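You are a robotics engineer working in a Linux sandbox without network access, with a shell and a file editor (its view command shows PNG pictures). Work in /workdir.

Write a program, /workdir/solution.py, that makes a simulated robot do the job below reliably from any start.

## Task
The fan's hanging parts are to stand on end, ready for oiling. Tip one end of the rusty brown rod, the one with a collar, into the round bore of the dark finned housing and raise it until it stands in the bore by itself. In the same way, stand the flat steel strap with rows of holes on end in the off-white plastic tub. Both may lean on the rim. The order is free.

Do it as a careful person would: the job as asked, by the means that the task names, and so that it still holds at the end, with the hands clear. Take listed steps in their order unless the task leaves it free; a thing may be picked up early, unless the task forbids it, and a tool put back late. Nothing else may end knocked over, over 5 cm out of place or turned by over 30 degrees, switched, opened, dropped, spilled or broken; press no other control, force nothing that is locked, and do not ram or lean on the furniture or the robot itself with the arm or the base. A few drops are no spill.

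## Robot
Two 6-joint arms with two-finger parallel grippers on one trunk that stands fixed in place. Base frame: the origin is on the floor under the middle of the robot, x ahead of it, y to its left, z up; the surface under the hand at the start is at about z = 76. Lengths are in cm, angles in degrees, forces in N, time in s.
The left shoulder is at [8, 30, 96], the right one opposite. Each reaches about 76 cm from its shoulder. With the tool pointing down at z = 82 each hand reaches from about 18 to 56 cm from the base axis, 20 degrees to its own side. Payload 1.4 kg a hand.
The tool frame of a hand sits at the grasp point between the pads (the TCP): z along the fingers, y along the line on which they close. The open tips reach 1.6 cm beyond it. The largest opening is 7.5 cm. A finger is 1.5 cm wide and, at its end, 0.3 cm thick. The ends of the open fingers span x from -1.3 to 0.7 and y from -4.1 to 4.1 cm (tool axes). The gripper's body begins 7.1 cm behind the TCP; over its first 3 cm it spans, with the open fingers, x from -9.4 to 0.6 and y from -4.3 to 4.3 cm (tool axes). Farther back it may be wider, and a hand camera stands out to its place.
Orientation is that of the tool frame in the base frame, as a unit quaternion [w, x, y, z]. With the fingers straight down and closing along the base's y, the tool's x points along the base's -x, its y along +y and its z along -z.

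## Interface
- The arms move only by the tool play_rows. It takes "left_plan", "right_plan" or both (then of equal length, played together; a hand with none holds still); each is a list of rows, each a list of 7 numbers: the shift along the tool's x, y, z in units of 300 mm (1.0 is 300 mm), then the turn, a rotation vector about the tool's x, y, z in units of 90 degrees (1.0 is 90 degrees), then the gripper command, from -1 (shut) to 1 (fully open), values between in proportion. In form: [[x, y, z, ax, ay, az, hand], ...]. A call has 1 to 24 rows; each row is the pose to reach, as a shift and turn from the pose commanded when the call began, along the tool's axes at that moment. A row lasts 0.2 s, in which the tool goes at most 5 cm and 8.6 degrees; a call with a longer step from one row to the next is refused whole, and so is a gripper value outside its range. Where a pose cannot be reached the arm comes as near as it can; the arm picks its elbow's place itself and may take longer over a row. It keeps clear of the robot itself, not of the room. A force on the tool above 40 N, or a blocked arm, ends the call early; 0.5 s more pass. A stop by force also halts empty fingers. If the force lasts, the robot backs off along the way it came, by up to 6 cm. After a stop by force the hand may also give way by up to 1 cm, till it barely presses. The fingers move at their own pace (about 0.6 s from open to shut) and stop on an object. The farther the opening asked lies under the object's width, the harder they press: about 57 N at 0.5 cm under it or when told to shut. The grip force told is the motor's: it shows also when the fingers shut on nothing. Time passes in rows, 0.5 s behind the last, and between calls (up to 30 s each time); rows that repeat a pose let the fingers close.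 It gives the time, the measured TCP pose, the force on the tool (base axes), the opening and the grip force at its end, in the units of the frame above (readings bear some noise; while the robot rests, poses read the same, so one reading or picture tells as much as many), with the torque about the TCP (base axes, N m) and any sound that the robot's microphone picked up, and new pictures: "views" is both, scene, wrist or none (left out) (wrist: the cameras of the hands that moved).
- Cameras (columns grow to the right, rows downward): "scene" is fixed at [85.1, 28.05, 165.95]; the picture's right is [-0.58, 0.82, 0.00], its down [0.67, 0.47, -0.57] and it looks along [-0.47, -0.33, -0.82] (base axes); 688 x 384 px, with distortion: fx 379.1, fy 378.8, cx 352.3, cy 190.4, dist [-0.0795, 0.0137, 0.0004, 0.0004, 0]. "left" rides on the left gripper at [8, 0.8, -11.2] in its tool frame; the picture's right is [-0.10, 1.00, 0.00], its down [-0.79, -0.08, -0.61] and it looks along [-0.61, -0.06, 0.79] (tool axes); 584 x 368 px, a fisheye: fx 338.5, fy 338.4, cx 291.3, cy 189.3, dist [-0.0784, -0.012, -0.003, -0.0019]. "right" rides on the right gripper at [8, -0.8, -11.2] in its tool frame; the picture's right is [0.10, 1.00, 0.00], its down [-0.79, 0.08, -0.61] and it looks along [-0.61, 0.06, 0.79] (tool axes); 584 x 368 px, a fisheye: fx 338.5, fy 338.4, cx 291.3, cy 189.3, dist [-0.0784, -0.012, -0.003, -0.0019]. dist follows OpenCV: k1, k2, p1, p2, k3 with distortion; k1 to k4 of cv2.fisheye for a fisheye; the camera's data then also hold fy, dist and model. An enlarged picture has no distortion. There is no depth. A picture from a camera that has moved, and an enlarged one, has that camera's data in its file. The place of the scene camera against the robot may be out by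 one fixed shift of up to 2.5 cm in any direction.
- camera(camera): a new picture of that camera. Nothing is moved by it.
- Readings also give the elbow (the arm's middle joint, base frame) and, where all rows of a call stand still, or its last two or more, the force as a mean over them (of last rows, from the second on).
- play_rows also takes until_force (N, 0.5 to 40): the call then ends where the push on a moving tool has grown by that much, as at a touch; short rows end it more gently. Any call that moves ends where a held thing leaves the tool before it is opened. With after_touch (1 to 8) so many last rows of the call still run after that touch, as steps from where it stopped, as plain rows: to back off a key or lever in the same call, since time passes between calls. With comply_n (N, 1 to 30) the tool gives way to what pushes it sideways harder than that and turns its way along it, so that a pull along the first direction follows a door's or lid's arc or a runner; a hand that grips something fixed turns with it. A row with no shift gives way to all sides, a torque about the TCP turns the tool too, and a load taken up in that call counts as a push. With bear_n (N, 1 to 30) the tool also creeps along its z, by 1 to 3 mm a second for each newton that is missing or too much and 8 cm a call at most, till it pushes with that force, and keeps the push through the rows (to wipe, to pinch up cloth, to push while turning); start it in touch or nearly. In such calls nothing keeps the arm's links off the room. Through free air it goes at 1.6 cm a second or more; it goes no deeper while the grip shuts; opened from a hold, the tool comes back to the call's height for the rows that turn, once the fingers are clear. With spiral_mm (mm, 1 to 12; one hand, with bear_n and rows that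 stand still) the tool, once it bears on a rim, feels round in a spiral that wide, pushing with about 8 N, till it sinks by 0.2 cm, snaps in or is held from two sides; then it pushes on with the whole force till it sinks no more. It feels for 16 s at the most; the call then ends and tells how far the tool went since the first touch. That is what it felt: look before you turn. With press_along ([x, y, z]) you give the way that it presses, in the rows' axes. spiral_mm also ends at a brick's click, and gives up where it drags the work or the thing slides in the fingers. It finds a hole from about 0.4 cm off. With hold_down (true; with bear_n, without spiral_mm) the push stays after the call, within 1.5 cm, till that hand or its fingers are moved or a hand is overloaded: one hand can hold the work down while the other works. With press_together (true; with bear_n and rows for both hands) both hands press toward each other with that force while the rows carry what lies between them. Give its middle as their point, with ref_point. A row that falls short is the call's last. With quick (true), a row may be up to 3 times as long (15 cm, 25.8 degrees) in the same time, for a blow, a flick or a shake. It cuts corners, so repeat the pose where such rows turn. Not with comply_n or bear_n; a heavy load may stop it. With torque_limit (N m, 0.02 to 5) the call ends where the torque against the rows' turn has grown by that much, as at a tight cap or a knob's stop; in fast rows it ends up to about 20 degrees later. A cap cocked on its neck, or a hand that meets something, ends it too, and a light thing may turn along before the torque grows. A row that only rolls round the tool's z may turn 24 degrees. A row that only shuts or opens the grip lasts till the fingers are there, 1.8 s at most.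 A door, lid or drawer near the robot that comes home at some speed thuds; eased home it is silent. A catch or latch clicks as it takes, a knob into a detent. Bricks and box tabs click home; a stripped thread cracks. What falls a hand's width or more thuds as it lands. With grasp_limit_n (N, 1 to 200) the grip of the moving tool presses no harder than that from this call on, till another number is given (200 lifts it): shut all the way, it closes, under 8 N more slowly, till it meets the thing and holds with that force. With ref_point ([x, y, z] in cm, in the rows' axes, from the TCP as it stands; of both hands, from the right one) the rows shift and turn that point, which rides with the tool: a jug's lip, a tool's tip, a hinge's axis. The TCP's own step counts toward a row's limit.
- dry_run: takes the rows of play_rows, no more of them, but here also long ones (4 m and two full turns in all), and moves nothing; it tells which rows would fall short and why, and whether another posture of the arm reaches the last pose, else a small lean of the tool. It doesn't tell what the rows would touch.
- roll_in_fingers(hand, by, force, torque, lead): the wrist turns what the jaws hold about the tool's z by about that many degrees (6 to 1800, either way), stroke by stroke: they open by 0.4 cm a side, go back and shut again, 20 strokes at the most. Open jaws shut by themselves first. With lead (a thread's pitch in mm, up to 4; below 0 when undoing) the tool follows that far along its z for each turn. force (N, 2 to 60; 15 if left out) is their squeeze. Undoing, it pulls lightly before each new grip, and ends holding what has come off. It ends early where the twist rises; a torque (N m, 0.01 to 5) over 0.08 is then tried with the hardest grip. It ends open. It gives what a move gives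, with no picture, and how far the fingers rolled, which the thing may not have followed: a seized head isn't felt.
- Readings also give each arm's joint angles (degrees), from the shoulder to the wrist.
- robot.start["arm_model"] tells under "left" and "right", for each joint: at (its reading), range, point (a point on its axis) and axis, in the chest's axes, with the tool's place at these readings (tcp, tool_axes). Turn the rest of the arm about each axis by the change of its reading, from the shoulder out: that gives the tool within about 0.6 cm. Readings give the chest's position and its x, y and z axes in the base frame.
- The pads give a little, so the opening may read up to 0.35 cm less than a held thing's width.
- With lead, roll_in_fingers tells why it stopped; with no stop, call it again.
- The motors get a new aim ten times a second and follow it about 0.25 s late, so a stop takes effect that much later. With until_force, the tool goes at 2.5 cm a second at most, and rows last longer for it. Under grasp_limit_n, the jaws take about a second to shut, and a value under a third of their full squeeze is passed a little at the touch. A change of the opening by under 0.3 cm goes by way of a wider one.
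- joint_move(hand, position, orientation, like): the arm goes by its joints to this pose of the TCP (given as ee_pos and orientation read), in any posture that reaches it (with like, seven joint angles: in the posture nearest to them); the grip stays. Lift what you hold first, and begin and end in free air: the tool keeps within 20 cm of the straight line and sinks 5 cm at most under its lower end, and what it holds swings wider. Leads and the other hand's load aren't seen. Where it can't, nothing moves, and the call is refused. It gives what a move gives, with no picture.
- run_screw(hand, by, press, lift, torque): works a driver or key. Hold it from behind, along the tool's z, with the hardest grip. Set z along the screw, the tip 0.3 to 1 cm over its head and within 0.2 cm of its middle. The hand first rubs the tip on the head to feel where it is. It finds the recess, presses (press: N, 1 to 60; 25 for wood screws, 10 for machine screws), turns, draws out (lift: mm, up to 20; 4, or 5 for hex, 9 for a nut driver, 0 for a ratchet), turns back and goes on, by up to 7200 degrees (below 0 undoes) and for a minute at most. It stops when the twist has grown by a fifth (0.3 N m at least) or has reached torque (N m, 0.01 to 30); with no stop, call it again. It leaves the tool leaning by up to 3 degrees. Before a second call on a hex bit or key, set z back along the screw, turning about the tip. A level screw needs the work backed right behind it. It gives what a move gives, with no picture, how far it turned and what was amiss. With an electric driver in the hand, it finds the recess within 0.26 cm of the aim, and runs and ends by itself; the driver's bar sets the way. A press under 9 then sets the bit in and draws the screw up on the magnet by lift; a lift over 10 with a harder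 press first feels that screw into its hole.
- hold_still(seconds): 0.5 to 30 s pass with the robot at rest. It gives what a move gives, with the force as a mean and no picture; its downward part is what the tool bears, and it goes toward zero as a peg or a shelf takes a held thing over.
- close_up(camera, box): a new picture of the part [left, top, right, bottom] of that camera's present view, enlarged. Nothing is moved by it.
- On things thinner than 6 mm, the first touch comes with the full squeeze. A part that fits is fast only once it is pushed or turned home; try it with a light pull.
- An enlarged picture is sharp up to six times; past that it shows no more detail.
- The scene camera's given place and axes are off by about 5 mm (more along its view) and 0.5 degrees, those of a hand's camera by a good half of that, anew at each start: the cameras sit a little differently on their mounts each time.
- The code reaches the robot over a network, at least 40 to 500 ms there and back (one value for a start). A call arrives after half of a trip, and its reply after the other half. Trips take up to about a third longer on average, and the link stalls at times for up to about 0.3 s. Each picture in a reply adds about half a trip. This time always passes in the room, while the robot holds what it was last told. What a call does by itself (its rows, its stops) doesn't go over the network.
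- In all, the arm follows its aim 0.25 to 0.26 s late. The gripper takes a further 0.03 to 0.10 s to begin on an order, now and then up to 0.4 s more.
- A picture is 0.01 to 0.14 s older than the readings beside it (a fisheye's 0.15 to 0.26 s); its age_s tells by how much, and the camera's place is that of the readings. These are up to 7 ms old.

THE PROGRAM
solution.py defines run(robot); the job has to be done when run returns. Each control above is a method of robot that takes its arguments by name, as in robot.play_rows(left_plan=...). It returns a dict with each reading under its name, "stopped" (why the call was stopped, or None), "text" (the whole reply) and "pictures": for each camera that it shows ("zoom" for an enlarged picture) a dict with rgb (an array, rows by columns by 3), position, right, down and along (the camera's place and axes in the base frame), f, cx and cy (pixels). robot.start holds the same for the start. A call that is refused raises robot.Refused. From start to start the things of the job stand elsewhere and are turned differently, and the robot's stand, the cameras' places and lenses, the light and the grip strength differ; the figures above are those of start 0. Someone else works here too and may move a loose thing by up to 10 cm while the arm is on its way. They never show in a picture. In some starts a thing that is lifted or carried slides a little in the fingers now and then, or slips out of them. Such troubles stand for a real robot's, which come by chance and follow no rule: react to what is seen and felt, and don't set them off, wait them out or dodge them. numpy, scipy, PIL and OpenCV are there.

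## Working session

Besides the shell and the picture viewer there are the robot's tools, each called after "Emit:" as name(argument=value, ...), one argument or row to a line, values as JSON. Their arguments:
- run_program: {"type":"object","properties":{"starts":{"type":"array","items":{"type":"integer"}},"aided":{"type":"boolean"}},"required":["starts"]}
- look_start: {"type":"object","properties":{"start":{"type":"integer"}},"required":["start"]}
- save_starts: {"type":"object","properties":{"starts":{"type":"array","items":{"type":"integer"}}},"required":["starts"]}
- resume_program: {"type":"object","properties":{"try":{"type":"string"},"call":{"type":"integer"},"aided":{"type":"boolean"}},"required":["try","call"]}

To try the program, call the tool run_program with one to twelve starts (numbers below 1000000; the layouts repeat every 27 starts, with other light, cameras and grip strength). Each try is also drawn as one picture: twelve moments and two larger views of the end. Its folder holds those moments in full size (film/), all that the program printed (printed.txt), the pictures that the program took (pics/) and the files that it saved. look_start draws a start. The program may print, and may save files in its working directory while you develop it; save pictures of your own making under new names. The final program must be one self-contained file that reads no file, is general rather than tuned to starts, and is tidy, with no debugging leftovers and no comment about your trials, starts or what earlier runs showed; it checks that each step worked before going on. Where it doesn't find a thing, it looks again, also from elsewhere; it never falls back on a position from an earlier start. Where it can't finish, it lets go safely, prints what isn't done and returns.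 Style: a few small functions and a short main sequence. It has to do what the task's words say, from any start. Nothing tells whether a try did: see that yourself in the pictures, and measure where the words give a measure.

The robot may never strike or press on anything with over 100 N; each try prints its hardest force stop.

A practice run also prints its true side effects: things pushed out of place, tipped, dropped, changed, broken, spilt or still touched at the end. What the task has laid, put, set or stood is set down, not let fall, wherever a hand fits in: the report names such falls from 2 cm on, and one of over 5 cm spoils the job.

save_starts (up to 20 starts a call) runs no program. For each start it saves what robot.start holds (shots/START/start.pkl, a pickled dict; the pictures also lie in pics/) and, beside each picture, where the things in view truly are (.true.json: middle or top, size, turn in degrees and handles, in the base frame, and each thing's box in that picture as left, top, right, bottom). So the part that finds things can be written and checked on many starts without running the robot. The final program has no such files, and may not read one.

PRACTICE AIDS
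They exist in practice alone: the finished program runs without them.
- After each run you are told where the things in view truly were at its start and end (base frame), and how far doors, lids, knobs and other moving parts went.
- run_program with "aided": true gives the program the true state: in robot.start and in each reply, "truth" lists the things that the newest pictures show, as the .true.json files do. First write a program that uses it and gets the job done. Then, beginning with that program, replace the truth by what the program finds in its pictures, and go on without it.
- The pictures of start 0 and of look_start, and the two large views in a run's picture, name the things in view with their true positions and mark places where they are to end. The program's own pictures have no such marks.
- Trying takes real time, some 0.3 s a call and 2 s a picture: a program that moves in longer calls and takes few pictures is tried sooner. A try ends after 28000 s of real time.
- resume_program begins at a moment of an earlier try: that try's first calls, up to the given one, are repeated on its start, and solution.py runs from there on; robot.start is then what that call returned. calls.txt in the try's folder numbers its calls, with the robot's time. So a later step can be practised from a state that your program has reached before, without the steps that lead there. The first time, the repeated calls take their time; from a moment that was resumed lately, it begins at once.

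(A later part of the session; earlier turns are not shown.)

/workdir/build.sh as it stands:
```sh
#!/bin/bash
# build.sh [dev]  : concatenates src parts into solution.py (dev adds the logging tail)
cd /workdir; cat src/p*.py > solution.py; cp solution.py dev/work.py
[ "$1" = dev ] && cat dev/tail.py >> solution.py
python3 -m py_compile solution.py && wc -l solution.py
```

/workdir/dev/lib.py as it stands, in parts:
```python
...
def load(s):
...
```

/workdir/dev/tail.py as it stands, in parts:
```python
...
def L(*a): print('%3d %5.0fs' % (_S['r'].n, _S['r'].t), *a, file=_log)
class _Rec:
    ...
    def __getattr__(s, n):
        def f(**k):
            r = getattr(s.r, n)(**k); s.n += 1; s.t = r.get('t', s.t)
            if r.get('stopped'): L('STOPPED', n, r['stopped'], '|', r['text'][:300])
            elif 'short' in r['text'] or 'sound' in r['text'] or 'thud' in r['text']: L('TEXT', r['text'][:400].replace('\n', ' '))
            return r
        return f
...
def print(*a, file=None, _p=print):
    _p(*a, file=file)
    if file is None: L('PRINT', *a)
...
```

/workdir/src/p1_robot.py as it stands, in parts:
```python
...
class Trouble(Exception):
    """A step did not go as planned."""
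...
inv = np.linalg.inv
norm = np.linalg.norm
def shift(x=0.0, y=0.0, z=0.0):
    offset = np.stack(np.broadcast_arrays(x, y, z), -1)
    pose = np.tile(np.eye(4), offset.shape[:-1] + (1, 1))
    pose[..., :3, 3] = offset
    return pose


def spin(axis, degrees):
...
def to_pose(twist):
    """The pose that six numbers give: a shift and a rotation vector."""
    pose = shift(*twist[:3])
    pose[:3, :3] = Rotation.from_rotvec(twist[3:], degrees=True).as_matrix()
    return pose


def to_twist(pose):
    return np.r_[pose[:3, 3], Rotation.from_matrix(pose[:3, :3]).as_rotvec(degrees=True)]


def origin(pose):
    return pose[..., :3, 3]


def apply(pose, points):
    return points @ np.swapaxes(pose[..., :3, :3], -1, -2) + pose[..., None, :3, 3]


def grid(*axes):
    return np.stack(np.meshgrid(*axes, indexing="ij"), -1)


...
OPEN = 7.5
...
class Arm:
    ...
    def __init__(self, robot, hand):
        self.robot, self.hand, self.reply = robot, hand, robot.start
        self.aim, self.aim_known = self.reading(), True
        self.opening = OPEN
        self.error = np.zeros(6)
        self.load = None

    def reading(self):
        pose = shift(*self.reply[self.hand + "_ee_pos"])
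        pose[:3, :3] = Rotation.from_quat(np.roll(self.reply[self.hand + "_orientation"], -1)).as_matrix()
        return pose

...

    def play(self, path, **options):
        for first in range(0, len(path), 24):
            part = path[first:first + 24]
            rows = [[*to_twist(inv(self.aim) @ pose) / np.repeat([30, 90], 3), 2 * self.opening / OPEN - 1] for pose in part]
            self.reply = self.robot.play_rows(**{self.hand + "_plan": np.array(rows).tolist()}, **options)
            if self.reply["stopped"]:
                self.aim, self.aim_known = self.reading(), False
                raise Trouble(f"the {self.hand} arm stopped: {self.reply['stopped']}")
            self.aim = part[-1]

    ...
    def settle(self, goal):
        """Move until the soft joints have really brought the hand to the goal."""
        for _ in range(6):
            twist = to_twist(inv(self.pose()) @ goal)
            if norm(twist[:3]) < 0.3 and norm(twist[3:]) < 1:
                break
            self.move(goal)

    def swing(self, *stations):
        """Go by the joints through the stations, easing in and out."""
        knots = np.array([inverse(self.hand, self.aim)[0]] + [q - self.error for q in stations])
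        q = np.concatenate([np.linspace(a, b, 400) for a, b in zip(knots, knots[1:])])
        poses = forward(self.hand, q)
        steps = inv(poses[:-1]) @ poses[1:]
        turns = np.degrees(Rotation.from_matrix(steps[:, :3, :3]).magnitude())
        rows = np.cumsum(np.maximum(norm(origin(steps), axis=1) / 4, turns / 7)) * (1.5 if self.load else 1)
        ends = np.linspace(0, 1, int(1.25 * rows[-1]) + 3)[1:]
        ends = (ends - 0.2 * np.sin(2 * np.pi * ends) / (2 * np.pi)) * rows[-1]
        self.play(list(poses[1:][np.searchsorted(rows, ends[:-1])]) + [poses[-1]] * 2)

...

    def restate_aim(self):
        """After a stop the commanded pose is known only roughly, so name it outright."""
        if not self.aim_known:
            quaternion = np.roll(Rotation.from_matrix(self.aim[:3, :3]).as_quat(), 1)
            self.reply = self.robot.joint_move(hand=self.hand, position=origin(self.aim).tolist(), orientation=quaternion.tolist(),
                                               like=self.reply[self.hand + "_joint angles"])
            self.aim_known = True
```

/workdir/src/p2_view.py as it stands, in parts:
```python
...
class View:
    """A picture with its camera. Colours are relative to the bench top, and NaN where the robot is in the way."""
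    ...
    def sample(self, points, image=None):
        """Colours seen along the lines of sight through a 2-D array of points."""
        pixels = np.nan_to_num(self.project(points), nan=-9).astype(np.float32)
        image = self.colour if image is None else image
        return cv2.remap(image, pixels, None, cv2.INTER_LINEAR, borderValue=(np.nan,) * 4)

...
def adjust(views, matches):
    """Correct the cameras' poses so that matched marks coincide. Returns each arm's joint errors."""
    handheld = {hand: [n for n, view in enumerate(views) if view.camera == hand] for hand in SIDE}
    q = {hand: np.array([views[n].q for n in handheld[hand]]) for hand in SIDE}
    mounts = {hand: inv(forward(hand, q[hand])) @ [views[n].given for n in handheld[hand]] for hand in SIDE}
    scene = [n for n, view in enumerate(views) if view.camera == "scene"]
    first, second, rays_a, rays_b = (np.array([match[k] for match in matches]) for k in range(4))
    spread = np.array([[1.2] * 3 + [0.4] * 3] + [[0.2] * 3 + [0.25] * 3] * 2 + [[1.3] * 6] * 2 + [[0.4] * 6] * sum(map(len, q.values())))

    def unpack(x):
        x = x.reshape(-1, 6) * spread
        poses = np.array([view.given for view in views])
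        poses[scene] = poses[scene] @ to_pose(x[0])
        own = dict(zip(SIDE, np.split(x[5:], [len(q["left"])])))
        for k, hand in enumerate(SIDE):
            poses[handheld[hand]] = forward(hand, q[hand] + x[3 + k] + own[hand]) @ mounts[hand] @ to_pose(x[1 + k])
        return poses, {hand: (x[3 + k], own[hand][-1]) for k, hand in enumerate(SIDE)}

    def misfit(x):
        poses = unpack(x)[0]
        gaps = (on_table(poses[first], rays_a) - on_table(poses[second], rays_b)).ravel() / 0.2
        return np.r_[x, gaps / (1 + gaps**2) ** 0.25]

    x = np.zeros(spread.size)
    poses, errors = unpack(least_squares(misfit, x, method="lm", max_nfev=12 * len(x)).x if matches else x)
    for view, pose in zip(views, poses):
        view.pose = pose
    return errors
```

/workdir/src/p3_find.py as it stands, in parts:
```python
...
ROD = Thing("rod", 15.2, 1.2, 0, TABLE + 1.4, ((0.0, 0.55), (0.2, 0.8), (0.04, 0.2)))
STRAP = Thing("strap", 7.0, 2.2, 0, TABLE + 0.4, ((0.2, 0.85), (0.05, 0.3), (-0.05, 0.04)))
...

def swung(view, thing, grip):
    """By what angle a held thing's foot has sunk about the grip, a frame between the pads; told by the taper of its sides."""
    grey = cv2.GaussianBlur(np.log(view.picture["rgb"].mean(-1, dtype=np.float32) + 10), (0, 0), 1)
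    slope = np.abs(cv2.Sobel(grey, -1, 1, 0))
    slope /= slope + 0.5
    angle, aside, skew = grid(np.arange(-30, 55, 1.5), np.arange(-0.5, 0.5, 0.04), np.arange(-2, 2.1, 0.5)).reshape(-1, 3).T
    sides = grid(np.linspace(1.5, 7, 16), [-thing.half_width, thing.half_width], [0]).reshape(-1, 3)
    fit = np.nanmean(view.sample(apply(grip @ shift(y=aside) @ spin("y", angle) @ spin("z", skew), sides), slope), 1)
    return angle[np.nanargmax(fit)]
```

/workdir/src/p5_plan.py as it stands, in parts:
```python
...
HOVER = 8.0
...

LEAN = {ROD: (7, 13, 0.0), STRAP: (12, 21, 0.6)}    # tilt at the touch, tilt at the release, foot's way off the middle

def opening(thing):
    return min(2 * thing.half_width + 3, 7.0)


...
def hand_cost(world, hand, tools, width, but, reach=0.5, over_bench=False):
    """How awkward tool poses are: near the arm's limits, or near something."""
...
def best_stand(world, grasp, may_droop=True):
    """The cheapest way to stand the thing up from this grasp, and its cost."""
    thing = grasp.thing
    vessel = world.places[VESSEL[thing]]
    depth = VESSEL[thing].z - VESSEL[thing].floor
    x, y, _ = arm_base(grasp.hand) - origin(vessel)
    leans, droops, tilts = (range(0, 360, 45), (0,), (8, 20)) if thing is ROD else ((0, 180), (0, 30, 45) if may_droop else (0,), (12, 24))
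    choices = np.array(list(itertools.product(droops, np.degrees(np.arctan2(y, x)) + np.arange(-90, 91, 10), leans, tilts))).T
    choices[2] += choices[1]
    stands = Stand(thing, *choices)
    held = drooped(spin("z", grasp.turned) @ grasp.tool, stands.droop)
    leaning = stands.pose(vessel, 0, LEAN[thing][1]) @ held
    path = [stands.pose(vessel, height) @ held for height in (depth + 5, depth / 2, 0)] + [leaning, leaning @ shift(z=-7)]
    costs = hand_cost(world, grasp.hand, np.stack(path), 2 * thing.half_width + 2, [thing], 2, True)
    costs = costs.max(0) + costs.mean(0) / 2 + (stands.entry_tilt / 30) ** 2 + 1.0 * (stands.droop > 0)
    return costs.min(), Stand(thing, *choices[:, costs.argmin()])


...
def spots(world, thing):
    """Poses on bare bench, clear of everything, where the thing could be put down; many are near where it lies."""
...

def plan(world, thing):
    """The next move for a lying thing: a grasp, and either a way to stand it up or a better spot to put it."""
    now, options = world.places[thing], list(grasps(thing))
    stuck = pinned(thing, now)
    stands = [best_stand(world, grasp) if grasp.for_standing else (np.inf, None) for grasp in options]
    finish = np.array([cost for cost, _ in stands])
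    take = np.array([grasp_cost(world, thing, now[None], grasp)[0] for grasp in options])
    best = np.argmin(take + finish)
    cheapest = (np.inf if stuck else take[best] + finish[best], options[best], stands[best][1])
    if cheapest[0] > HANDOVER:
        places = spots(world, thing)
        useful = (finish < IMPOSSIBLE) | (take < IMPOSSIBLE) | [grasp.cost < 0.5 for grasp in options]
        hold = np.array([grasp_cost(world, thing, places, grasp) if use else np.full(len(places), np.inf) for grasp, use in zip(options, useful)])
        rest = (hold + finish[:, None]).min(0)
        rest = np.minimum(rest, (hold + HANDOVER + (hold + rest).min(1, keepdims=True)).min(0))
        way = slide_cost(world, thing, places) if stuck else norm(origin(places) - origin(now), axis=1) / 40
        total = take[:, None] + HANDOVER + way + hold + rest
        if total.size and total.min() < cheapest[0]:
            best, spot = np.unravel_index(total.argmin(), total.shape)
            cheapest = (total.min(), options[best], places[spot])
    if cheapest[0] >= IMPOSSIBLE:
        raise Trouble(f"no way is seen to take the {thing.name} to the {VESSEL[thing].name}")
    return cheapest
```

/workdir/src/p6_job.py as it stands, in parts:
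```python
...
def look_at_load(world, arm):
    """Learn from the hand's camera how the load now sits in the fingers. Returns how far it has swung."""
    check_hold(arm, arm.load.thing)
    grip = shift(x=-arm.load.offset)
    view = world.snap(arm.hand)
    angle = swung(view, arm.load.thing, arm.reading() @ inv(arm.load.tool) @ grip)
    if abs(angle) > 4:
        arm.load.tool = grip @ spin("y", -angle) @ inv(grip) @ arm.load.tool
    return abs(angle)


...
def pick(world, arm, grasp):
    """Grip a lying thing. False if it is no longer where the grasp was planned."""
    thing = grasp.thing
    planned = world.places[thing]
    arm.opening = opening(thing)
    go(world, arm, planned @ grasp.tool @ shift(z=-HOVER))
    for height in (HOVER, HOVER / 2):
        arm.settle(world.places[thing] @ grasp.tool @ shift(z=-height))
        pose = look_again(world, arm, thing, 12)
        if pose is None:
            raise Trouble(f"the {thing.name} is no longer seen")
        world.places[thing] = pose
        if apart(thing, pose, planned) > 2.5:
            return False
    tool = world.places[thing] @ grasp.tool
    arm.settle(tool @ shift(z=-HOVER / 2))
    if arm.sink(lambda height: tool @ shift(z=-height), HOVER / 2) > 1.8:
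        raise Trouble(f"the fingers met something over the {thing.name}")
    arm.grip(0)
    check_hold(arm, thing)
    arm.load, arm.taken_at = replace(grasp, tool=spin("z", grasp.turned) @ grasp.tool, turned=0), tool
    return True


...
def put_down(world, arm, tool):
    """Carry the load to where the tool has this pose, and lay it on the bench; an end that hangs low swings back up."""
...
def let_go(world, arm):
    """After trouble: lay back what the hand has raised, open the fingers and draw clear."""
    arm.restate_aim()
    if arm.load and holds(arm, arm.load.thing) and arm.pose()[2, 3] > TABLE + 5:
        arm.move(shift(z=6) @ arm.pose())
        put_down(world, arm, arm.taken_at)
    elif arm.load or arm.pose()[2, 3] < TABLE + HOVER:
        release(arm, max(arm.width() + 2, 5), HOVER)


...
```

```bash
cd /workdir; python3 - <<'E'
p='src/p1_robot.py';s=open(p).read()
s=s[:s.index("\n    def restate_aim")]
s=s.replace("self.aim, self.aim_known = self.reading(), True","self.aim = self.reading()").replace("self.aim, self.aim_known = self.reading(), False","self.aim = self.reading()")
a=s.index("    def play(");b=s.index("    def swing(")
s=s[:a]+'''    def play(self, path, pace=(4.8, 8.4), **options):
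        """Command poses one after the other, at most so many cm and degrees a row."""
        poses = []
        for start, end in zip([self.aim, *path], path):
            twist = to_twist(inv(start) @ end)
            count = int(max(norm(twist.reshape(2, 3), axis=1) / pace)) + 1
            poses += [start @ to_pose(twist * n / count) for n in range(1, count + 1)]
        for first in range(0, len(poses), 24):
            part = poses[first:first + 24]
            rows = [[*to_twist(inv(self.aim) @ pose) / np.repeat([30, 90], 3), 2 * self.opening / OPEN - 1] for pose in part]
            self.reply = self.robot.play_rows(**{self.hand + "_plan": np.array(rows).tolist()}, **options)
            self.aim = self.reading() if self.reply["stopped"] else part[-1]
            if self.reply["stopped"]:
                raise Trouble(f"the {self.hand} arm {self.reply['stopped']}")

    def grip(self, opening, force=200):
        self.opening = opening
        self.play([self.aim] * 7, grasp_limit_n=force)

    def miss(self, goal):
        """How many cm and degrees the hand is from the goal."""
        return norm(to_twist(inv(self.pose()) @ goal).reshape(2, 3), axis=1)

    def move(self, goal):
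        """Go straight by what is missing between the hand and the goal."""
        self.play([self.aim @ inv(self.pose()) @ goal], pace=(1.5, 4))

    def settle(self, goal):
        """Move until the soft joints have really brought the hand to the goal."""
        for _ in range(6):
            if all(self.miss(goal) < (0.3, 1)):
                return
            self.move(goal)
        if any(self.miss(goal) > (2, 6)):
            raise Trouble(f"the {self.hand} hand does not get to its goal")

'''+s[b:]
s=s.replace('''            self.move(goal)
            height = lower''','''            self.move(goal)
            if any(self.miss(goal) > (3, 8)):
                raise Trouble(f"the {self.hand} hand was pushed aside")
            height = lower''')
open(p,'w').write(s)

p='src/p2_view.py';s=open(p).read()
s=s.replace("max_nfev=12 * len(x)","max_nfev=7 * len(x)")
open(p,'w').write(s)

p='src/p3_find.py';s=open(p).read()
s=s[:s.index("def swung(")]+'''def swung(view, thing, grip):
    """By what angle a held thing's foot has sunk about the grip, a frame between the pads; told by the taper of its sides."""
    grey = cv2.GaussianBlur(np.log(view.picture["rgb"].mean(-1, dtype=np.float32) + 10), (1, 5), 0)
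    step = np.abs(np.roll(grey, 1, 1) - np.roll(grey, -1, 1))
    step /= step + 0.08
    along, widths = np.linspace(1.5, 6, 24), 0
    lines = grid(*[np.arange(0.55, 1.3, 0.007) * thing.half_width] * 2).reshape(-1, 2)
    for side in (1, -1):
        outermost = step - (np.roll(step, 3 * side, 1) + np.roll(step, 5 * side, 1)) / 2
        points = apply(grip, origin(shift(along, side * np.linspace(*lines.T, len(along), axis=1))))
        widths = widths + lines[np.nansum(view.sample(points, outermost), 1).argmax()]
    eye = origin(inv(grip) @ view.pose)
    near, far = eye + (origin(shift(along[[0, -1]])) - eye) * 2 * thing.half_width / widths[:, None]
    x, _, z = far - (near + (0, 0, -0.4)) / 2
    return np.degrees(np.arctan2(-z, x))
'''
open(p,'w').write(s)

p='src/p5_plan.py';s=open(p).read()
s=s.replace("STRAP: (12, 21, 0.6)}","STRAP: (9, 15, 1.8)}").replace("(0, 30, 45) if may_droop else (0,), (12, 24))","(0, 30, 45) if may_droop else (0,), (9, 24))")
s=s.replace('''def plan(world, thing):''','''def resting_place(world, grasp):
    """A pose of the tool, near where it took the thing, in which it can well lay it down again."""
    tools = spots(world, grasp.thing) @ grasp.tool
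    costs = hand_cost(world, grasp.hand, np.stack([tools, shift(z=2 * HOVER) @ tools]), opening(grasp.thing), [grasp.thing])
    return tools[np.argmin(costs.max(0) + norm(origin(tools) - origin(world.places[grasp.thing]), axis=1) / 20)]


def plan(world, thing):''')
open(p,'w').write(s)

p='src/p6_job.py';s=open(p).read()
s=s.replace("    arm.restate_aim()\n","")
s=s.replace("arm.load, arm.taken_at = replace(grasp, tool=spin(\"z\", grasp.turned) @ grasp.tool, turned=0), tool","arm.grasp, arm.load = grasp, replace(grasp, tool=spin(\"z\", grasp.turned) @ grasp.tool, turned=0)")
s=s.replace("put_down(world, arm, arm.taken_at)","put_down(world, arm, resting_place(world, arm.grasp))")
s=s.replace("if abs(angle) > 4:","if abs(angle) > 5:")
open(p,'w').write(s)
p='dev/tail.py';s=open(p).read()
s=s.replace("elif 'short' in r['text'] or 'sound' in r['text'] or 'thud' in r['text']: L('TEXT', r['text'][:400].replace('\\n', ' '))","else: [L('TEXT', x[:200]) for x in r['text'].split('\\n') if any(w in x for w in ('short', 'sound', 'thud', 'heard'))]")
s=s.replace("r['stopped'], '|', r['text'][:300])","r['stopped'])")
open(p,'w').write(s)
E
./build.sh dev; cd dev; cat > h4.py <<'E'
from off import *
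for f in sys.argv[1:]:
    pic_,pose,name,g=pickle.load(open(f,'rb'));th=ROD if name=='rod' else STRAP
    v=View.__new__(View);v.picture=pic_;v.pose=pose
    print(f,name,'%.1f'%swung(v,th,g))
E
python3 h4.py ../runs/012*/held*
```

```text
1118 solution.py
../runs/012_start22/held147.pkl strap -1.5
../runs/012_start22/held75.pkl rod -0.8
../runs/012_start22/held86.pkl rod -7.4
../runs/012_start25/held115.pkl rod 4.5
../runs/012_start25/held127.pkl rod -17.3
```

Emit:
run_program(
  starts=[0,1,2,3,4,5,7,8],
  aided=true,
)

```text
start 0: the program crashed; ended at 602 s after 234 calls; force stops 1, the hardest at 43 N; side effects: slotted bracket is still touched; picture: runs/014_start0/film.png
truly, at the start (base frame, cm): short rusty down-rod middle [19.7, -5.8, 77.5], turned -103.0 degrees; bore of the finned housing top [77.0, 1.5, 75.9], turned 90.0 degrees; slotted strap middle [40.5, 18.0, 76.2], turned 23.0 degrees; plastic tub middle [50.7, -31.4, 80.3], turned -108.0 degrees; grey fan top cover middle [50.8, 42.2, 83.3], turned 130.0 degrees; grey fan stator middle [50.8, 42.2, 85.3], turned 130.0 degrees; grey fan bottom cover middle [50.8, 42.2, 79.4], turned 130.0 degrees; notebook middle [54.0, 45.9, 76.8], turned 50.0 degrees; combination pliers middle [60.1, 36.4, 76.7], turned -144.0 degrees; parts tray middle [50.0, -10.0, 77.2], turned 90.0 degrees; combination pliers handle middle [62.0, 35.7, 76.7], turned to 0.0 degrees (shut 0.0, open 32.0); hexagonal pot middle [69.3, 26.5, 78.0], turned 96.0 degrees; short screwdriver middle [67.4, 35.2, 77.0], turned -128.0 degrees; pin punch middle [66.0, 45.0, 76.4], turned -137.0 degrees; rewound fan stator middle [60.0, -55.0, 83.7], turned 160.0 degrees; rewound fan bottom cover middle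 [60.0, -55.0, 77.8], turned 160.0 degrees
truly, at the end (base frame, cm): short rusty down-rod middle [25.2, 4.9, 77.3], turned -90.0 degrees; bore of the finned housing top [77.0, 1.5, 75.9], turned 90.0 degrees; slotted strap middle [36.6, 14.6, 76.2], turned 145.0 degrees; plastic tub middle [50.7, -31.4, 80.3], turned -108.0 degrees; grey fan bottom cover middle [50.8, 42.2, 79.4], turned 130.0 degrees; grey fan stator middle [50.8, 42.2, 85.3], turned 130.0 degrees; grey fan top cover middle [50.8, 42.2, 83.3], turned 130.0 degrees; combination pliers handle middle [62.0, 35.7, 76.7], turned to 0.0 degrees (shut 0.0, open 32.0); combination pliers middle [60.1, 36.4, 76.7], turned -144.0 degrees; thin screwdriver middle [67.1, 17.6, 76.6], turned -143.0 degrees; parts tray middle [50.0, -10.0, 77.2], turned 90.0 degrees; hexagonal pot middle [69.3, 26.5, 78.0], turned 96.0 degrees; notebook middle [54.0, 45.9, 76.8], turned 50.0 degrees; short screwdriver middle [67.4, 35.2, 77.0], turned -128.0 degrees; pin punch middle [66.0, 45.0, 76.4], turned -137.0 degrees; slot insulating paper middle [70.0, -11.2, 76.0]
truly, parts that move: combination pliers handle turns from 0 (shut) to 32 (open) degrees: 0 at the start, 0 to 0 on the way, 0 at the end; tare key slides from 0 (shut) to 2 (open) mm: -0 at the start, -0 to -0 on the way, -0 at the end
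the left arm stopped in row 4 (left hand): the arm was blocked; the commanded pose is now the measured one
the left hand does not get to its goal
Traceback (most recent call last):
  File "solution.py", line 1037, in run
    stand_up(world, thing)
    ~~~~~~~~^^^^^^^^^^^^^^
  File "solution.py", line 1019, in stand_up
    return insert(world, arm, target)
  File "solution.py", line 976, in insert
    go(world, arm, stand.pose(world.places[vessel], top) @ arm.load.tool)
    ~~^^^^^^^^^^^^^^^^^^^^^^^^^^^^^^^^^^^^^^^^^^^^^^^^^^^^^^^^^^^^^^^^^^^
  File "solution.py", line 840, in go
    arm.settle(tool)
    ~~~~~~~~~~^^^^^^
  File "solution.py", line 208, in settle
    raise Trouble(f"the {self.hand} hand does not get to its goal")
<run_path>.Trouble: the left hand does not get to its goal

During handling of the above exception, another exception occurred:

Traceback (most recent call last):
  File "solution.py", line 1115, in run
    _run(robot)
    ~~~~^^^^^^^
  File "solution.py", line 1041, in run
    let_go(world, arm)
    ~~~~~~^^^^^^^^^^^^
  File "solution.py", line 999, in let_go
    put_down(world, arm, resting_place(world, arm.grasp))
    ~~~~~~~~^^^^^^^^^^^^^^^^^^^^^^^^^^^^^^^^^^^^^^^^^^^^^
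  File "solution.py", line 963, in put_down
    height = arm.sink(lambda height: shift(z=height) @ tool, height)
  File "solution.py", line 1079, in g
    t = _time.process_time(); out = f(*a, **k); _S['dt'] = _time.process_time() - t
                                    ~^^^^^^^^^
  File "solution.py", line 227, in sink
    self.move(goal)
    ~~~~~~~~~^^^^^^
  File "solution.py", line 199, in move
    self.play([self.aim @ inv(self.pose()) @ goal], pace=(1.5, 4))
    ~~~~~~~~~^^^^^^^^^^^^^^^^^^^^^^^^^^^^^^^^^^^^^^^^^^^^^^^^^^^^^
  File "solution.py", line 187, in play
    raise Trouble(f"the {self.hand} arm {self.reply['stopped']}")
<run_path>.Trouble: the left arm stopped in row 1 (left hand): the force on the tool passed its limit at 43 N (the readings are from after the stop); the commanded pose is now the measured one

start 1: the program crashed; ended at 658 s after 308 calls; force stops 0; side effects: none; picture: runs/014_start1/film.png
truly, at the start (base frame, cm): short rusty down-rod middle [20.3, -13.1, 77.5], turned -167.0 degrees; bore of the finned housing top [59.0, -49.9, 75.9], turned 45.0 degrees; slotted strap middle [45.8, -16.7, 76.2], turned 128.0 degrees; plastic tub middle [18.0, -56.6, 80.3], turned 41.0 degrees; parts tray middle [31.8, -38.9, 77.2], turned 45.0 degrees; slot insulating paper middle [45.1, -53.9, 76.0]; thin screwdriver middle [63.4, -31.5, 76.6], turned 172.0 degrees; finned motor housing middle [60.6, -51.4, 82.7], turned 45.0 degrees; hexagonal pot middle [71.3, -26.7, 78.0], turned 51.0 degrees; leather wallet middle [40.0, -63.0, 77.4], turned 31.0 degrees; combination pliers handle middle [72.6, -15.0, 76.7], turned to 0.0 degrees (shut 0.0, open 32.0); combination pliers middle [71.7, -13.2, 76.7], turned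 171.0 degrees; grey fan top cover middle [69.3, -2.5, 83.3], turned 85.0 degrees; grey fan stator middle [69.3, -2.5, 85.3], turned 85.0 degrees; grey fan bottom cover middle [69.3, -2.5, 79.4], turned 85.0 degrees; short screwdriver middle [76.1, -19.3, 77.0], turned -173.0 degrees
truly, at the end (base frame, cm): short rusty down-rod middle [61.5, -49.6, 91.2], turned -116.0 degrees; bore of the finned housing top [59.0, -49.9, 75.9], turned 45.0 degrees; slotted strap middle [41.6, -16.8, 76.2], turned 88.0 degrees; plastic tub middle [18.0, -56.6, 80.3], turned 41.0 degrees; thin screwdriver middle [63.4, -31.5, 76.6], turned 172.0 degrees; parts tray middle [31.8, -38.9, 77.2], turned 45.0 degrees; combination pliers handle middle [72.6, -15.0, 76.7], turned to 0.0 degrees (shut 0.0, open 32.0); hexagonal pot middle [71.3, -26.7, 78.0], turned 51.0 degrees; grey fan stator middle [69.3, -2.5, 85.3], turned 85.0 degrees; grey fan top cover middle [69.3, -2.5, 83.3], turned 85.0 degrees; grey fan bottom cover middle [69.3, -2.5, 79.4], turned 85.0 degrees; combination pliers middle [71.7, -13.2, 76.7], turned 171.0 degrees; notebook middle [74.2, -2.2, 76.8], turned 5.0 degrees; short screwdriver middle [76.1, -19.3, 77.0], turned -173.0 degrees; finned motor housing middle [60.6, -51.4, 82.7], turned 45.0 degrees; slot insulating paper middle [45.1, -53.9, 76.0]
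truly, parts that move: combination pliers handle turns from 0 (shut) to 32 (open) degrees: 0 at the start, 0 to 0 on the way, 0 at the end; tare key slides from 0 (shut) to 2 (open) mm: -0 at the start, -0 to -0 on the way, -0 at the end
the strap did not go into the tub
the fingers met something over the strap
Traceback (most recent call last):
  File "solution.py", line 1037, in run
    stand_up(world, thing)
    ~~~~~~~~^^^^^^^^^^^^^^
  File "solution.py", line 1015, in stand_up
    if not pick(world, arm, grasp):
           ~~~~^^^^^^^^^^^^^^^^^^^
  File "solution.py", line 921, in pick
    raise Trouble(f"the fingers met something over the {thing.name}")
<run_path>.Trouble: the fingers met something over the strap

During handling of the above exception, another exception occurred:

Traceback (most recent call last):
  File "solution.py", line 1115, in run
    _run(robot)
    ~~~~^^^^^^^
  File "solution.py", line 1041, in run
    let_go(world, arm)
    ~~~~~~^^^^^^^^^^^^
  File "solution.py", line 1001, in let_go
    release(arm, max(arm.width() + 2, 5), HOVER)
    ~~~~~~~^^^^^^^^^^^^^^^^^^^^^^^^^^^^^^^^^^^^^
  File "solution.py", line 1079, in g
    t = _time.process_time(); out = f(*a, **k); _S['dt'] = _time.process_time() - t
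                                    ~^^^^^^^^^
  File "solution.py", line 944, in release
    arm.grip(width)
    ~~~~~~~~^^^^^^^
  File "solution.py", line 1079, in g
    t = _time.process_time(); out = f(*a, **k); _S['dt'] = _time.process_time() - t
                                    ~^^^^^^^^^
  File "solution.py", line 191, in grip
    self.play([self.aim] * 7, grasp_limit_n=force)
    ~~~~~~~~~^^^^^^^^^^^^^^^^^^^^^^^^^^^^^^^^^^^^^
  File "solution.py", line 184, in play
    self.reply = self.robot.play_rows(**{self.hand + "_plan": np.array(rows).tolist()}, **options)
                 ~~~~~~~~~~~~~~~~~~~~^^^^^^^^^^^^^^^^^^^^^^^^^^^^^^^^^^^^^^^^^^^^^^^^^^^^^^^^^^^^^
  File "solution.py", line 1057, in f
    r = getattr(s.r, n)(**k); s.n += 1; s.t = r.get('t', s.t)
Refused: 1.405333333333333 is not a number from -1 to 1

start 2: the program ran to its end; ended at 429 s after 203 calls; force stops 0; side effects: none; picture: runs/014_start2/film.png
truly, at the start (base frame, cm): short rusty down-rod middle [22.9, -7.8, 77.5], turned -129.0 degrees; bore of the finned housing top [77.0, 1.5, 75.9], turned 90.0 degrees; slotted strap middle [52.0, 17.7, 76.2], turned -42.0 degrees; plastic tub middle [52.6, -31.5, 80.3], turned 109.0 degrees; grey fan top cover middle [50.8, 42.2, 83.3], turned 130.0 degrees; grey fan stator middle [50.8, 42.2, 85.3], turned 130.0 degrees; grey fan bottom cover middle [50.8, 42.2, 79.4], turned 130.0 degrees; notebook middle [54.0, 45.9, 76.8], turned 50.0 degrees; parts tray middle [50.0, -10.0, 77.2], turned 90.0 degrees; combination pliers middle [60.1, 36.4, 76.7], turned -144.0 degrees; combination pliers handle middle [62.0, 35.7, 76.7], turned to 0.0 degrees (shut 0.0, open 32.0); hexagonal pot middle [69.3, 26.5,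 78.0], turned 96.0 degrees; short screwdriver middle [67.4, 35.2, 77.0], turned -128.0 degrees; rewound fan stator middle [60.0, -55.0, 83.7], turned 160.0 degrees; pin punch middle [66.0, 45.0, 76.4], turned -137.0 degrees; rewound fan bottom cover middle [60.0, -55.0, 77.8], turned 160.0 degrees
truly, at the end (base frame, cm): short rusty down-rod middle [73.4, 3.6, 91.2], turned 150.0 degrees; bore of the finned housing top [77.0, 1.5, 75.9], turned 90.0 degrees; slotted strap middle [52.5, -31.1, 81.6], turned 43.0 degrees; plastic tub middle [53.4, -32.1, 80.3], turned 107.0 degrees; oil can middle [45.5, -69.0, 85.3], turned 110.0 degrees
truly, parts that move: combination pliers handle turns from 0 (shut) to 32 (open) degrees: 0 at the start, 0 to 0 on the way, 0 at the end; tare key slides from 0 (shut) to 2 (open) mm: -0 at the start, -0 to -0 on the way, -0 at the end

start 3: the program crashed; ended at 688 s after 313 calls; force stops 2, the hardest at 44 N; side effects: none; picture: runs/014_start3/film.png
truly, at the start (base frame, cm): short rusty down-rod middle [35.2, 11.1, 77.5], turned -36.0 degrees; bore of the finned housing top [49.9, 59.0, 75.9], turned 135.0 degrees; slotted strap middle [15.1, 49.1, 76.2], turned 117.0 degrees; plastic tub middle [51.6, 18.1, 80.3], turned -134.0 degrees; parts tray middle [38.9, 31.8, 77.2], turned 135.0 degrees; slot insulating paper middle [53.9, 45.1, 76.0]; leather wallet middle [63.0, 40.0, 77.4], turned 121.0 degrees; finned motor housing middle [51.4, 60.6, 82.7], turned 135.0 degrees; thin screwdriver middle [31.5, 63.4, 76.6], turned -98.0 degrees; oil can middle [77.5, -13.1, 85.3], turned 155.0 degrees; burnt fan stator middle [79.9, 34.6, 83.7], turned 155.0 degrees; burnt fan bottom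 cover middle [79.9, 34.6, 77.8], turned 155.0 degrees; hexagonal pot middle [26.7, 71.3, 78.0], turned 141.0 degrees
truly, at the end (base frame, cm): short rusty down-rod middle [38.2, 10.4, 77.3], turned -63.0 degrees; slotted strap middle [15.2, 49.0, 76.2], turned 117.0 degrees; plastic tub middle [51.6, 18.1, 80.3], turned -134.0 degrees; thin screwdriver middle [31.5, 63.4, 76.6], turned -98.0 degrees; combination pliers handle middle [15.0, 72.6, 76.7], turned to 0.0 degrees (shut 0.0, open 32.0); hexagonal pot middle [26.7, 71.3, 78.0], turned 141.0 degrees; combination pliers middle [13.2, 71.7, 76.7], turned -99.0 degrees; grey fan bottom cover middle [2.5, 69.3, 79.4], turned 175.0 degrees; grey fan stator middle [2.5, 69.3, 85.3], turned 175.0 degrees; grey fan top cover middle [2.5, 69.3, 83.3], turned 175.0 degrees; parts tray middle [38.9, 31.8, 77.2], turned 135.0 degrees; short screwdriver middle [19.3, 76.1, 77.0], turned -83.0 degrees; notebook middle [2.2, 74.2, 76.8], turned 95.0 degrees; pin punch middle [11.3, 82.0, 76.4], turned -92.0 degrees; finned motor housing middle [51.4, 60.6, 82.7], turned 135.0 degrees; old fan bottom cover middle [37.8, 82.8, 77.8], turned 135.0 degrees
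truly, parts that move: combination pliers handle turns from 0 (shut) to 32 (open) degrees: 0 at the start, 0 to 0 on the way, 0 at the end
^^^^^
  File "solution.py", line 1079, in g
    t = _time.process_time(); out = f(*a, **k); _S['dt'] = _time.process_time() - t
                                    ~^^^^^^^^^
  File "solution.py", line 227, in sink
    self.move(goal)
    ~~~~~~~~~^^^^^^
  File "solution.py", line 199, in move
    self.play([self.aim @ inv(self.pose()) @ goal], pace=(1.5, 4))
    ~~~~~~~~~^^^^^^^^^^^^^^^^^^^^^^^^^^^^^^^^^^^^^^^^^^^^^^^^^^^^^
  File "solution.py", line 187, in play
    raise Trouble(f"the {self.hand} arm {self.reply['stopped']}")
<run_path>.Trouble: the left arm stopped in row 1 (left hand): the force on the tool passed its limit at 44 N (the readings are from after the stop); the commanded pose is now the measured one

During handling of the above exception, another exception occurred:

Traceback (most recent call last):
  File "solution.py", line 1115, in run
    _run(robot)
    ~~~~^^^^^^^
  File "solution.py", line 1041, in run
    let_go(world, arm)
    ~~~~~~^^^^^^^^^^^^
  File "solution.py", line 1001, in let_go
    release(arm, max(arm.width() + 2, 5), HOVER)
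    ~~~~~~~^^^^^^^^^^^^^^^^^^^^^^^^^^^^^^^^^^^^^
  File "solution.py", line 1079, in g
    t = _time.process_time(); out = f(*a, **k); _S['dt'] = _time.process_time() - t
                                    ~^^^^^^^^^
  File "solution.py", line 944, in release
    arm.grip(width)
    ~~~~~~~~^^^^^^^
  File "solution.py", line 1079, in g
    t = _time.process_time(); out = f(*a, **k); _S['dt'] = _time.process_time() - t
                                    ~^^^^^^^^^
  File "solution.py", line 191, in grip
    self.play([self.aim] * 7, grasp_limit_n=force)
    ~~~~~~~~~^^^^^^^^^^^^^^^^^^^^^^^^^^^^^^^^^^^^^
  File "solution.py", line 184, in play
    self.reply = self.robot.play_rows(**{self.hand + "_plan": np.array(rows).tolist()}, **options)
                 ~~~~~~~~~~~~~~~~~~~~^^^^^^^^^^^^^^^^^^^^^^^^^^^^^^^^^^^^^^^^^^^^^^^^^^^^^^^^^^^^^
  File "solution.py", line 1057, in f
    r = getattr(s.r, n)(**k); s.n += 1; s.t = r.get('t', s.t)
Refused: 1.4026666666666667 is not a number from -1 to 1

start 4: the program crashed; ended at 203 s after 78 calls; force stops 1, the hardest at 40 N; side effects: down rod is still touched; picture: runs/014_start4/film.png
truly, at the start (base frame, cm): short rusty down-rod middle [32.8, -25.1, 77.5], turned -69.0 degrees; slotted strap middle [51.4, 21.4, 76.2], turned -178.0 degrees; plastic tub middle [49.8, -32.2, 80.3], turned -65.0 degrees; grey fan top cover middle [50.8, 42.2, 83.3], turned 130.0 degrees; grey fan stator middle [50.8, 42.2, 85.3], turned 130.0 degrees; grey fan bottom cover middle [50.8, 42.2, 79.4], turned 130.0 degrees; notebook middle [54.0, 45.9, 76.8], turned 50.0 degrees; combination pliers middle [60.1, 36.4, 76.7], turned -144.0 degrees; parts tray middle [50.0, -10.0, 77.2], turned 90.0 degrees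; combination pliers handle middle [62.0, 35.7, 76.7], turned to 0.0 degrees (shut 0.0, open 32.0); hexagonal pot middle [69.3, 26.5, 78.0], turned 96.0 degrees; short screwdriver middle [67.4, 35.2, 77.0], turned -128.0 degrees; pin punch middle [66.0, 45.0, 76.4], turned -137.0 degrees; rewound fan stator middle [60.0, -55.0, 83.7], turned 160.0 degrees; thin screwdriver middle [67.1, 17.6, 76.6], turned -143.0 degrees; rewound fan bottom cover middle [60.0, -55.0, 77.8], turned 160.0 degrees
truly, at the end (base frame, cm): short rusty down-rod middle [32.1, -17.8, 77.3], turned -97.0 degrees; slotted strap middle [51.4, 21.4, 76.2], turned -178.0 degrees; plastic tub middle [49.8, -32.2, 80.3], turned -65.0 degrees; parts tray middle [50.0, -10.0, 77.2], turned 90.0 degrees; rewound fan bottom cover middle [60.0, -55.0, 77.8], turned 160.0 degrees; rewound fan stator middle [60.0, -55.0, 83.7], turned 160.0 degrees; slot insulating paper middle [70.0, -11.2, 76.0]; leather wallet middle [72.8, -21.2, 77.4], turned 76.0 degrees; oil can middle [45.5, -69.0, 85.3], turned 110.0 degrees
truly, parts that move: combination pliers handle turns from 0 (shut) to 32 (open) degrees: 0 at the start, 0 to 0 on the way, 0 at the end; tare key slides from 0 (shut) to 2 (open) mm: -0 at the start, -0 to -0 on the way, -0 at the end
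 the measured one
Traceback (most recent call last):
  File "solution.py", line 1037, in run
    stand_up(world, thing)
    ~~~~~~~~^^^^^^^^^^^^^^
  File "solution.py", line 1019, in stand_up
    return insert(world, arm, target)
  File "solution.py", line 976, in insert
    go(world, arm, stand.pose(world.places[vessel], top) @ arm.load.tool)
    ~~^^^^^^^^^^^^^^^^^^^^^^^^^^^^^^^^^^^^^^^^^^^^^^^^^^^^^^^^^^^^^^^^^^^
  File "solution.py", line 839, in go
    arm.swing(*route(world, arm, inverse(arm.hand, tool)[0]))
    ~~~~~~~~~^^^^^^^^^^^^^^^^^^^^^^^^^^^^^^^^^^^^^^^^^^^^^^^^
  File "solution.py", line 220, in swing
    self.play(list(poses[1:][np.searchsorted(rows, ends[:-1])]) + [poses[-1]] * 2)
    ~~~~~~~~~^^^^^^^^^^^^^^^^^^^^^^^^^^^^^^^^^^^^^^^^^^^^^^^^^^^^^^^^^^^^^^^^^^^^^
  File "solution.py", line 187, in play
    raise Trouble(f"the {self.hand} arm {self.reply['stopped']}")
<run_path>.Trouble: the right arm stopped in row 24 (right hand): the arm was blocked; the commanded pose is now the measured one

During handling of the above exception, another exception occurred:

Traceback (most recent call last):
  File "solution.py", line 1115, in run
    _run(robot)
    ~~~~^^^^^^^
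  File "solution.py", line 1041, in run
    let_go(world, arm)
    ~~~~~~^^^^^^^^^^^^
  File "solution.py", line 999, in let_go
    put_down(world, arm, resting_place(world, arm.grasp))
    ~~~~~~~~^^^^^^^^^^^^^^^^^^^^^^^^^^^^^^^^^^^^^^^^^^^^^
  File "solution.py", line 963, in put_down
    height = arm.sink(lambda height: shift(z=height) @ tool, height)
  File "solution.py", line 1079, in g
    t = _time.process_time(); out = f(*a, **k); _S['dt'] = _time.process_time() - t
                                    ~^^^^^^^^^
  File "solution.py", line 227, in sink
    self.move(goal)
    ~~~~~~~~~^^^^^^
  File "solution.py", line 199, in move
    self.play([self.aim @ inv(self.pose()) @ goal], pace=(1.5, 4))
    ~~~~~~~~~^^^^^^^^^^^^^^^^^^^^^^^^^^^^^^^^^^^^^^^^^^^^^^^^^^^^^
  File "solution.py", line 187, in play
    raise Trouble(f"the {self.hand} arm {self.reply['stopped']}")
<run_path>.Trouble: the right arm stopped in row 1 (right hand): the force on the tool passed its limit at 40 N (the readings are from after the stop); the commanded pose is now the measured one

start 5: the program ran to its end; ended at 1328 s after 485 calls; force stops 4, the hardest at 40 N; side effects: none; picture: runs/014_start5/film.png
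truly, at the start (base frame, cm): short rusty down-rod middle [24.2, 8.7, 77.4], turned 142.0 degrees; bore of the finned housing top [77.0, 11.5, 75.9], turned 90.0 degrees; slotted strap middle [43.4, 28.8, 76.2], turned 24.0 degrees; plastic tub middle [43.3, -23.3, 80.3], turned -32.0 degrees; grey fan top cover middle [50.8, 52.2, 83.3], turned 130.0 degrees; grey fan stator middle [50.8, 52.2, 85.3], turned 130.0 degrees; grey fan bottom cover middle [50.8, 52.2, 79.4], turned 130.0 degrees; rewound fan stator middle [60.0, -45.0, 83.7], turned 160.0 degrees; rewound fan bottom cover middle [60.0, -45.0, 77.8], turned 160.0 degrees; oil can middle [45.5, -59.0, 85.3], turned 110.0 degrees; combination pliers handle middle [62.0, 45.7, 76.7], turned to 0.0 degrees (shut 0.0, open 32.0); combination pliers middle [60.1, 46.4, 76.7], turned -144.0 degrees; notebook middle [54.0, 55.9, 76.8], turned 50.0 degrees; thin screwdriver middle [67.1, 27.6, 76.6], turned -143.0 degrees; hexagonal pot middle [69.3, 36.5, 78.0], turned 96.0 degrees; parts tray middle [50.0, 0.0, 77.2], turned 90.0 degrees
truly, at the end (base frame, cm): short rusty down-rod middle [29.4, 9.1, 77.3], turned 86.0 degrees; bore of the finned housing top [77.0, 11.5, 75.9], turned 90.0 degrees; slotted strap middle [43.2, -23.0, 81.6], turned 59.0 degrees; plastic tub middle [42.1, -22.3, 80.3], turned -31.0 degrees; oil can middle [45.5, -59.0, 85.3], turned 110.0 degrees
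truly, parts that move: combination pliers handle turns from 0 (shut) to 32 (open) degrees: 0 at the start, 0 to 0 on the way, 0 at the end; tare key slides from 0 (shut) to 2 (open) mm: -0 at the start, -0 to -0 on the way, -0 at the end
the left arm stopped in row 1 (left hand): the force on the tool passed its limit at 40 N (the readings are from after the stop); the commanded pose is now the measured one
the left arm stopped in row 8 (left hand): the held thing left the tool; the commanded pose is now the measured one
the left arm stopped in row 1 (left hand): the force on the tool passed its limit at 40 N (the readings are from after the stop); the commanded pose is now the measured one
the left arm stopped in row 8 (left hand): the held thing left the tool; the commanded pose is now the measured one
the left arm stopped in row 1 (left hand): the force on the tool passed its limit at 40 N (the readings are from after the stop); the commanded pose is now the measured one
the left arm stopped in row 1 (left hand): the force on the tool passed its limit at 40 N (the readings are from after the stop); the commanded pose is now the measured one

start 7: the program ran to its end; ended at 339 s after 175 calls; force stops 0; side effects: none; picture: runs/014_start7/film.png
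truly, at the start (base frame, cm): short rusty down-rod middle [32.3, -9.7, 77.5], turned 85.0 degrees; bore of the finned housing top [52.0, -64.0, 75.9], turned 45.0 degrees; slotted strap middle [41.0, -45.5, 76.2], turned -116.0 degrees; plastic tub middle [6.0, -62.7, 80.3], turned 107.0 degrees; grey fan top cover middle [62.2, -16.7, 83.3], turned 85.0 degrees; grey fan stator middle [62.2, -16.7, 85.3], turned 85.0 degrees; grey fan bottom cover middle [62.2, -16.7, 79.4], turned 85.0 degrees; thin screwdriver middle [56.4, -45.6, 76.6], turned 172.0 degrees; combination pliers handle middle [65.5, -29.1, 76.7], turned to 0.0 degrees (shut 0.0, open 32.0); combination pliers middle [64.7, -27.4, 76.7], turned 171.0 degrees; hexagonal pot middle [64.2, -40.9, 78.0], turned 51.0 degrees; parts tray middle [24.7, -53.0, 77.2], turned 45.0 degrees; notebook middle [67.1, -16.3, 76.8], turned 5.0 degrees; short screwdriver middle [69.0, -33.4, 77.0], turned -173.0 degrees; finned motor housing middle [53.5, -65.5, 82.7], turned 45.0 degrees; pin punch middle [74.9, -25.4, 76.4], turned 178.0 degrees
truly, at the end (base frame, cm): short rusty down-rod middle [53.6, -60.1, 91.0], turned 66.0 degrees; slotted strap middle [6.1, -62.8, 81.6], turned 143.0 degrees; plastic tub middle [6.9, -61.7, 80.3], turned 104.0 degrees; parts tray middle [24.7, -53.0, 77.2], turned 45.0 degrees; leather wallet middle [32.9, -77.1, 77.4], turned 31.0 degrees; slot insulating paper middle [38.0, -68.0, 76.0]
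truly, parts that move: combination pliers handle turns from 0 (shut) to 32 (open) degrees: 0 at the start, 0 to 0 on the way, 0 at the end; tare key slides from 0 (shut) to 2 (open) mm: -0 at the start, -0 to -0 on the way, -0 at the end

start 8: the program crashed; ended at 739 s after 332 calls; force stops 0; side effects: none; picture: runs/014_start8/film.png
truly, at the start (base frame, cm): short rusty down-rod middle [55.2, -20.5, 77.4], turned -101.0 degrees; bore of the finned housing top [78.1, 30.8, 75.9], turned 135.0 degrees; slotted strap middle [44.8, 15.5, 76.2], turned 162.0 degrees; plastic tub middle [80.3, -10.0, 80.3], turned 130.0 degrees; grey fan top cover middle [30.8, 41.0, 83.3], turned 175.0 degrees; grey fan stator middle [30.8, 41.0, 85.3], turned 175.0 degrees; grey fan bottom cover middle [30.8, 41.0, 79.4], turned 175.0 degrees; combination pliers middle [41.5, 43.4, 76.7], turned -99.0 degrees; combination pliers handle middle [43.3, 44.3, 76.7], turned to 0.0 degrees (shut 0.0, open 32.0); notebook middle [30.5, 45.9, 76.8], turned 95.0 degrees; hexagonal pot middle [55.0, 43.0, 78.0], turned 141.0 degrees; short screwdriver middle [47.6, 47.8, 77.0], turned -83.0 degrees; thin screwdriver middle [59.7, 35.1, 76.6], turned -98.0 degrees; pin punch middle [39.6, 53.7, 76.4], turned -92.0 degrees; old capacitor middle [34.5, 61.4, 77.0], turned 107.0 degrees; steel scale pan middle [25.7, 60.5, 81.6], turned 135.0 degrees
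truly, at the end (base frame, cm): short rusty down-rod middle [53.7, -19.8, 77.3], turned -98.0 degrees; bore of the finned housing top [78.1, 30.8, 75.9], turned 135.0 degrees; slotted strap middle [34.3, -1.7, 76.2], turned 39.0 degrees; plastic tub middle [80.2, -10.0, 80.3], turned 130.0 degrees; grey fan top cover middle [30.8, 41.0, 83.3], turned 175.0 degrees; grey fan stator middle [30.8, 41.0, 85.3], turned 175.0 degrees; grey fan bottom cover middle [30.8, 41.0, 79.4], turned 175.0 degrees; combination pliers middle [41.5, 43.4, 76.7], turned -99.0 degrees; combination pliers handle middle [43.3, 44.3, 76.7], turned to 0.0 degrees (shut 0.0, open 32.0); pin punch middle [39.6, 53.7, 76.4], turned -92.0 degrees; short screwdriver middle [47.6, 47.8, 77.0], turned -83.0 degrees; notebook middle [30.5, 45.9, 76.8], turned 95.0 degrees; bunch of burnt copper wire middle [29.2, 72.1, 87.9], turned -135.0 degrees; steel scale pan middle [25.7, 60.5, 81.6], turned 135.0 degrees; bunch of burnt copper wire middle [31.9, 74.7, 87.9], turned -45.0 degrees; old capacitor middle [34.5, 61.4, 77.0], turned 107.0 degrees
truly, parts that move: combination pliers handle turns from 0 (shut) to 32 (open) degrees: 0 at the start, 0 to 0 on the way, 0 at the end; tare key slides from 0 (shut) to 2 (open) mm: -0 at the start, -0 to -0 on the way, -0 at the end; turn counter turns from 0 (shut) to 360 (open) degrees: 0 at the start, 0 to 0 on the way, 0 at the end; winder crank turns from 0 (shut) to 360 (open) degrees: 0 at the start, 0 to 0 on the way, 0 at the end
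the right hand does not hold the rod
the right hand does not get to its goal
the fingers met something over the rod
the fingers met something over the strap
Traceback (most recent call last):
  File "solution.py", line 1037, in run
    stand_up(world, thing)
    ~~~~~~~~^^^^^^^^^^^^^^
  File "solution.py", line 1015, in stand_up
    if not pick(world, arm, grasp):
           ~~~~^^^^^^^^^^^^^^^^^^^
  File "solution.py", line 921, in pick
    raise Trouble(f"the fingers met something over the {thing.name}")
<run_path>.Trouble: the fingers met something over the strap

During handling of the above exception, another exception occurred:

Traceback (most recent call last):
  File "solution.py", line 1115, in run
    _run(robot)
    ~~~~^^^^^^^
  File "solution.py", line 1041, in run
    let_go(world, arm)
    ~~~~~~^^^^^^^^^^^^
  File "solution.py", line 1001, in let_go
    release(arm, max(arm.width() + 2, 5), HOVER)
    ~~~~~~~^^^^^^^^^^^^^^^^^^^^^^^^^^^^^^^^^^^^^
  File "solution.py", line 1079, in g
    t = _time.process_time(); out = f(*a, **k); _S['dt'] = _time.process_time() - t
                                    ~^^^^^^^^^
  File "solution.py", line 944, in release
    arm.grip(width)
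    ~~~~~~~~^^^^^^^
  File "solution.py", line 1079, in g
    t = _time.process_time(); out = f(*a, **k); _S['dt'] = _time.process_time() - t
                                    ~^^^^^^^^^
  File "solution.py", line 191, in grip
    self.play([self.aim] * 7, grasp_limit_n=force)
    ~~~~~~~~~^^^^^^^^^^^^^^^^^^^^^^^^^^^^^^^^^^^^^
  File "solution.py", line 184, in play
    self.reply = self.robot.play_rows(**{self.hand + "_plan": np.array(rows).tolist()}, **options)
                 ~~~~~~~~~~~~~~~~~~~~^^^^^^^^^^^^^^^^^^^^^^^^^^^^^^^^^^^^^^^^^^^^^^^^^^^^^^^^^^^^^
  File "solution.py", line 1057, in f
    r = getattr(s.r, n)(**k); s.n += 1; s.t = r.get('t', s.t)
Refused: 1.4106666666666663 is not a number from -1 to 1
```

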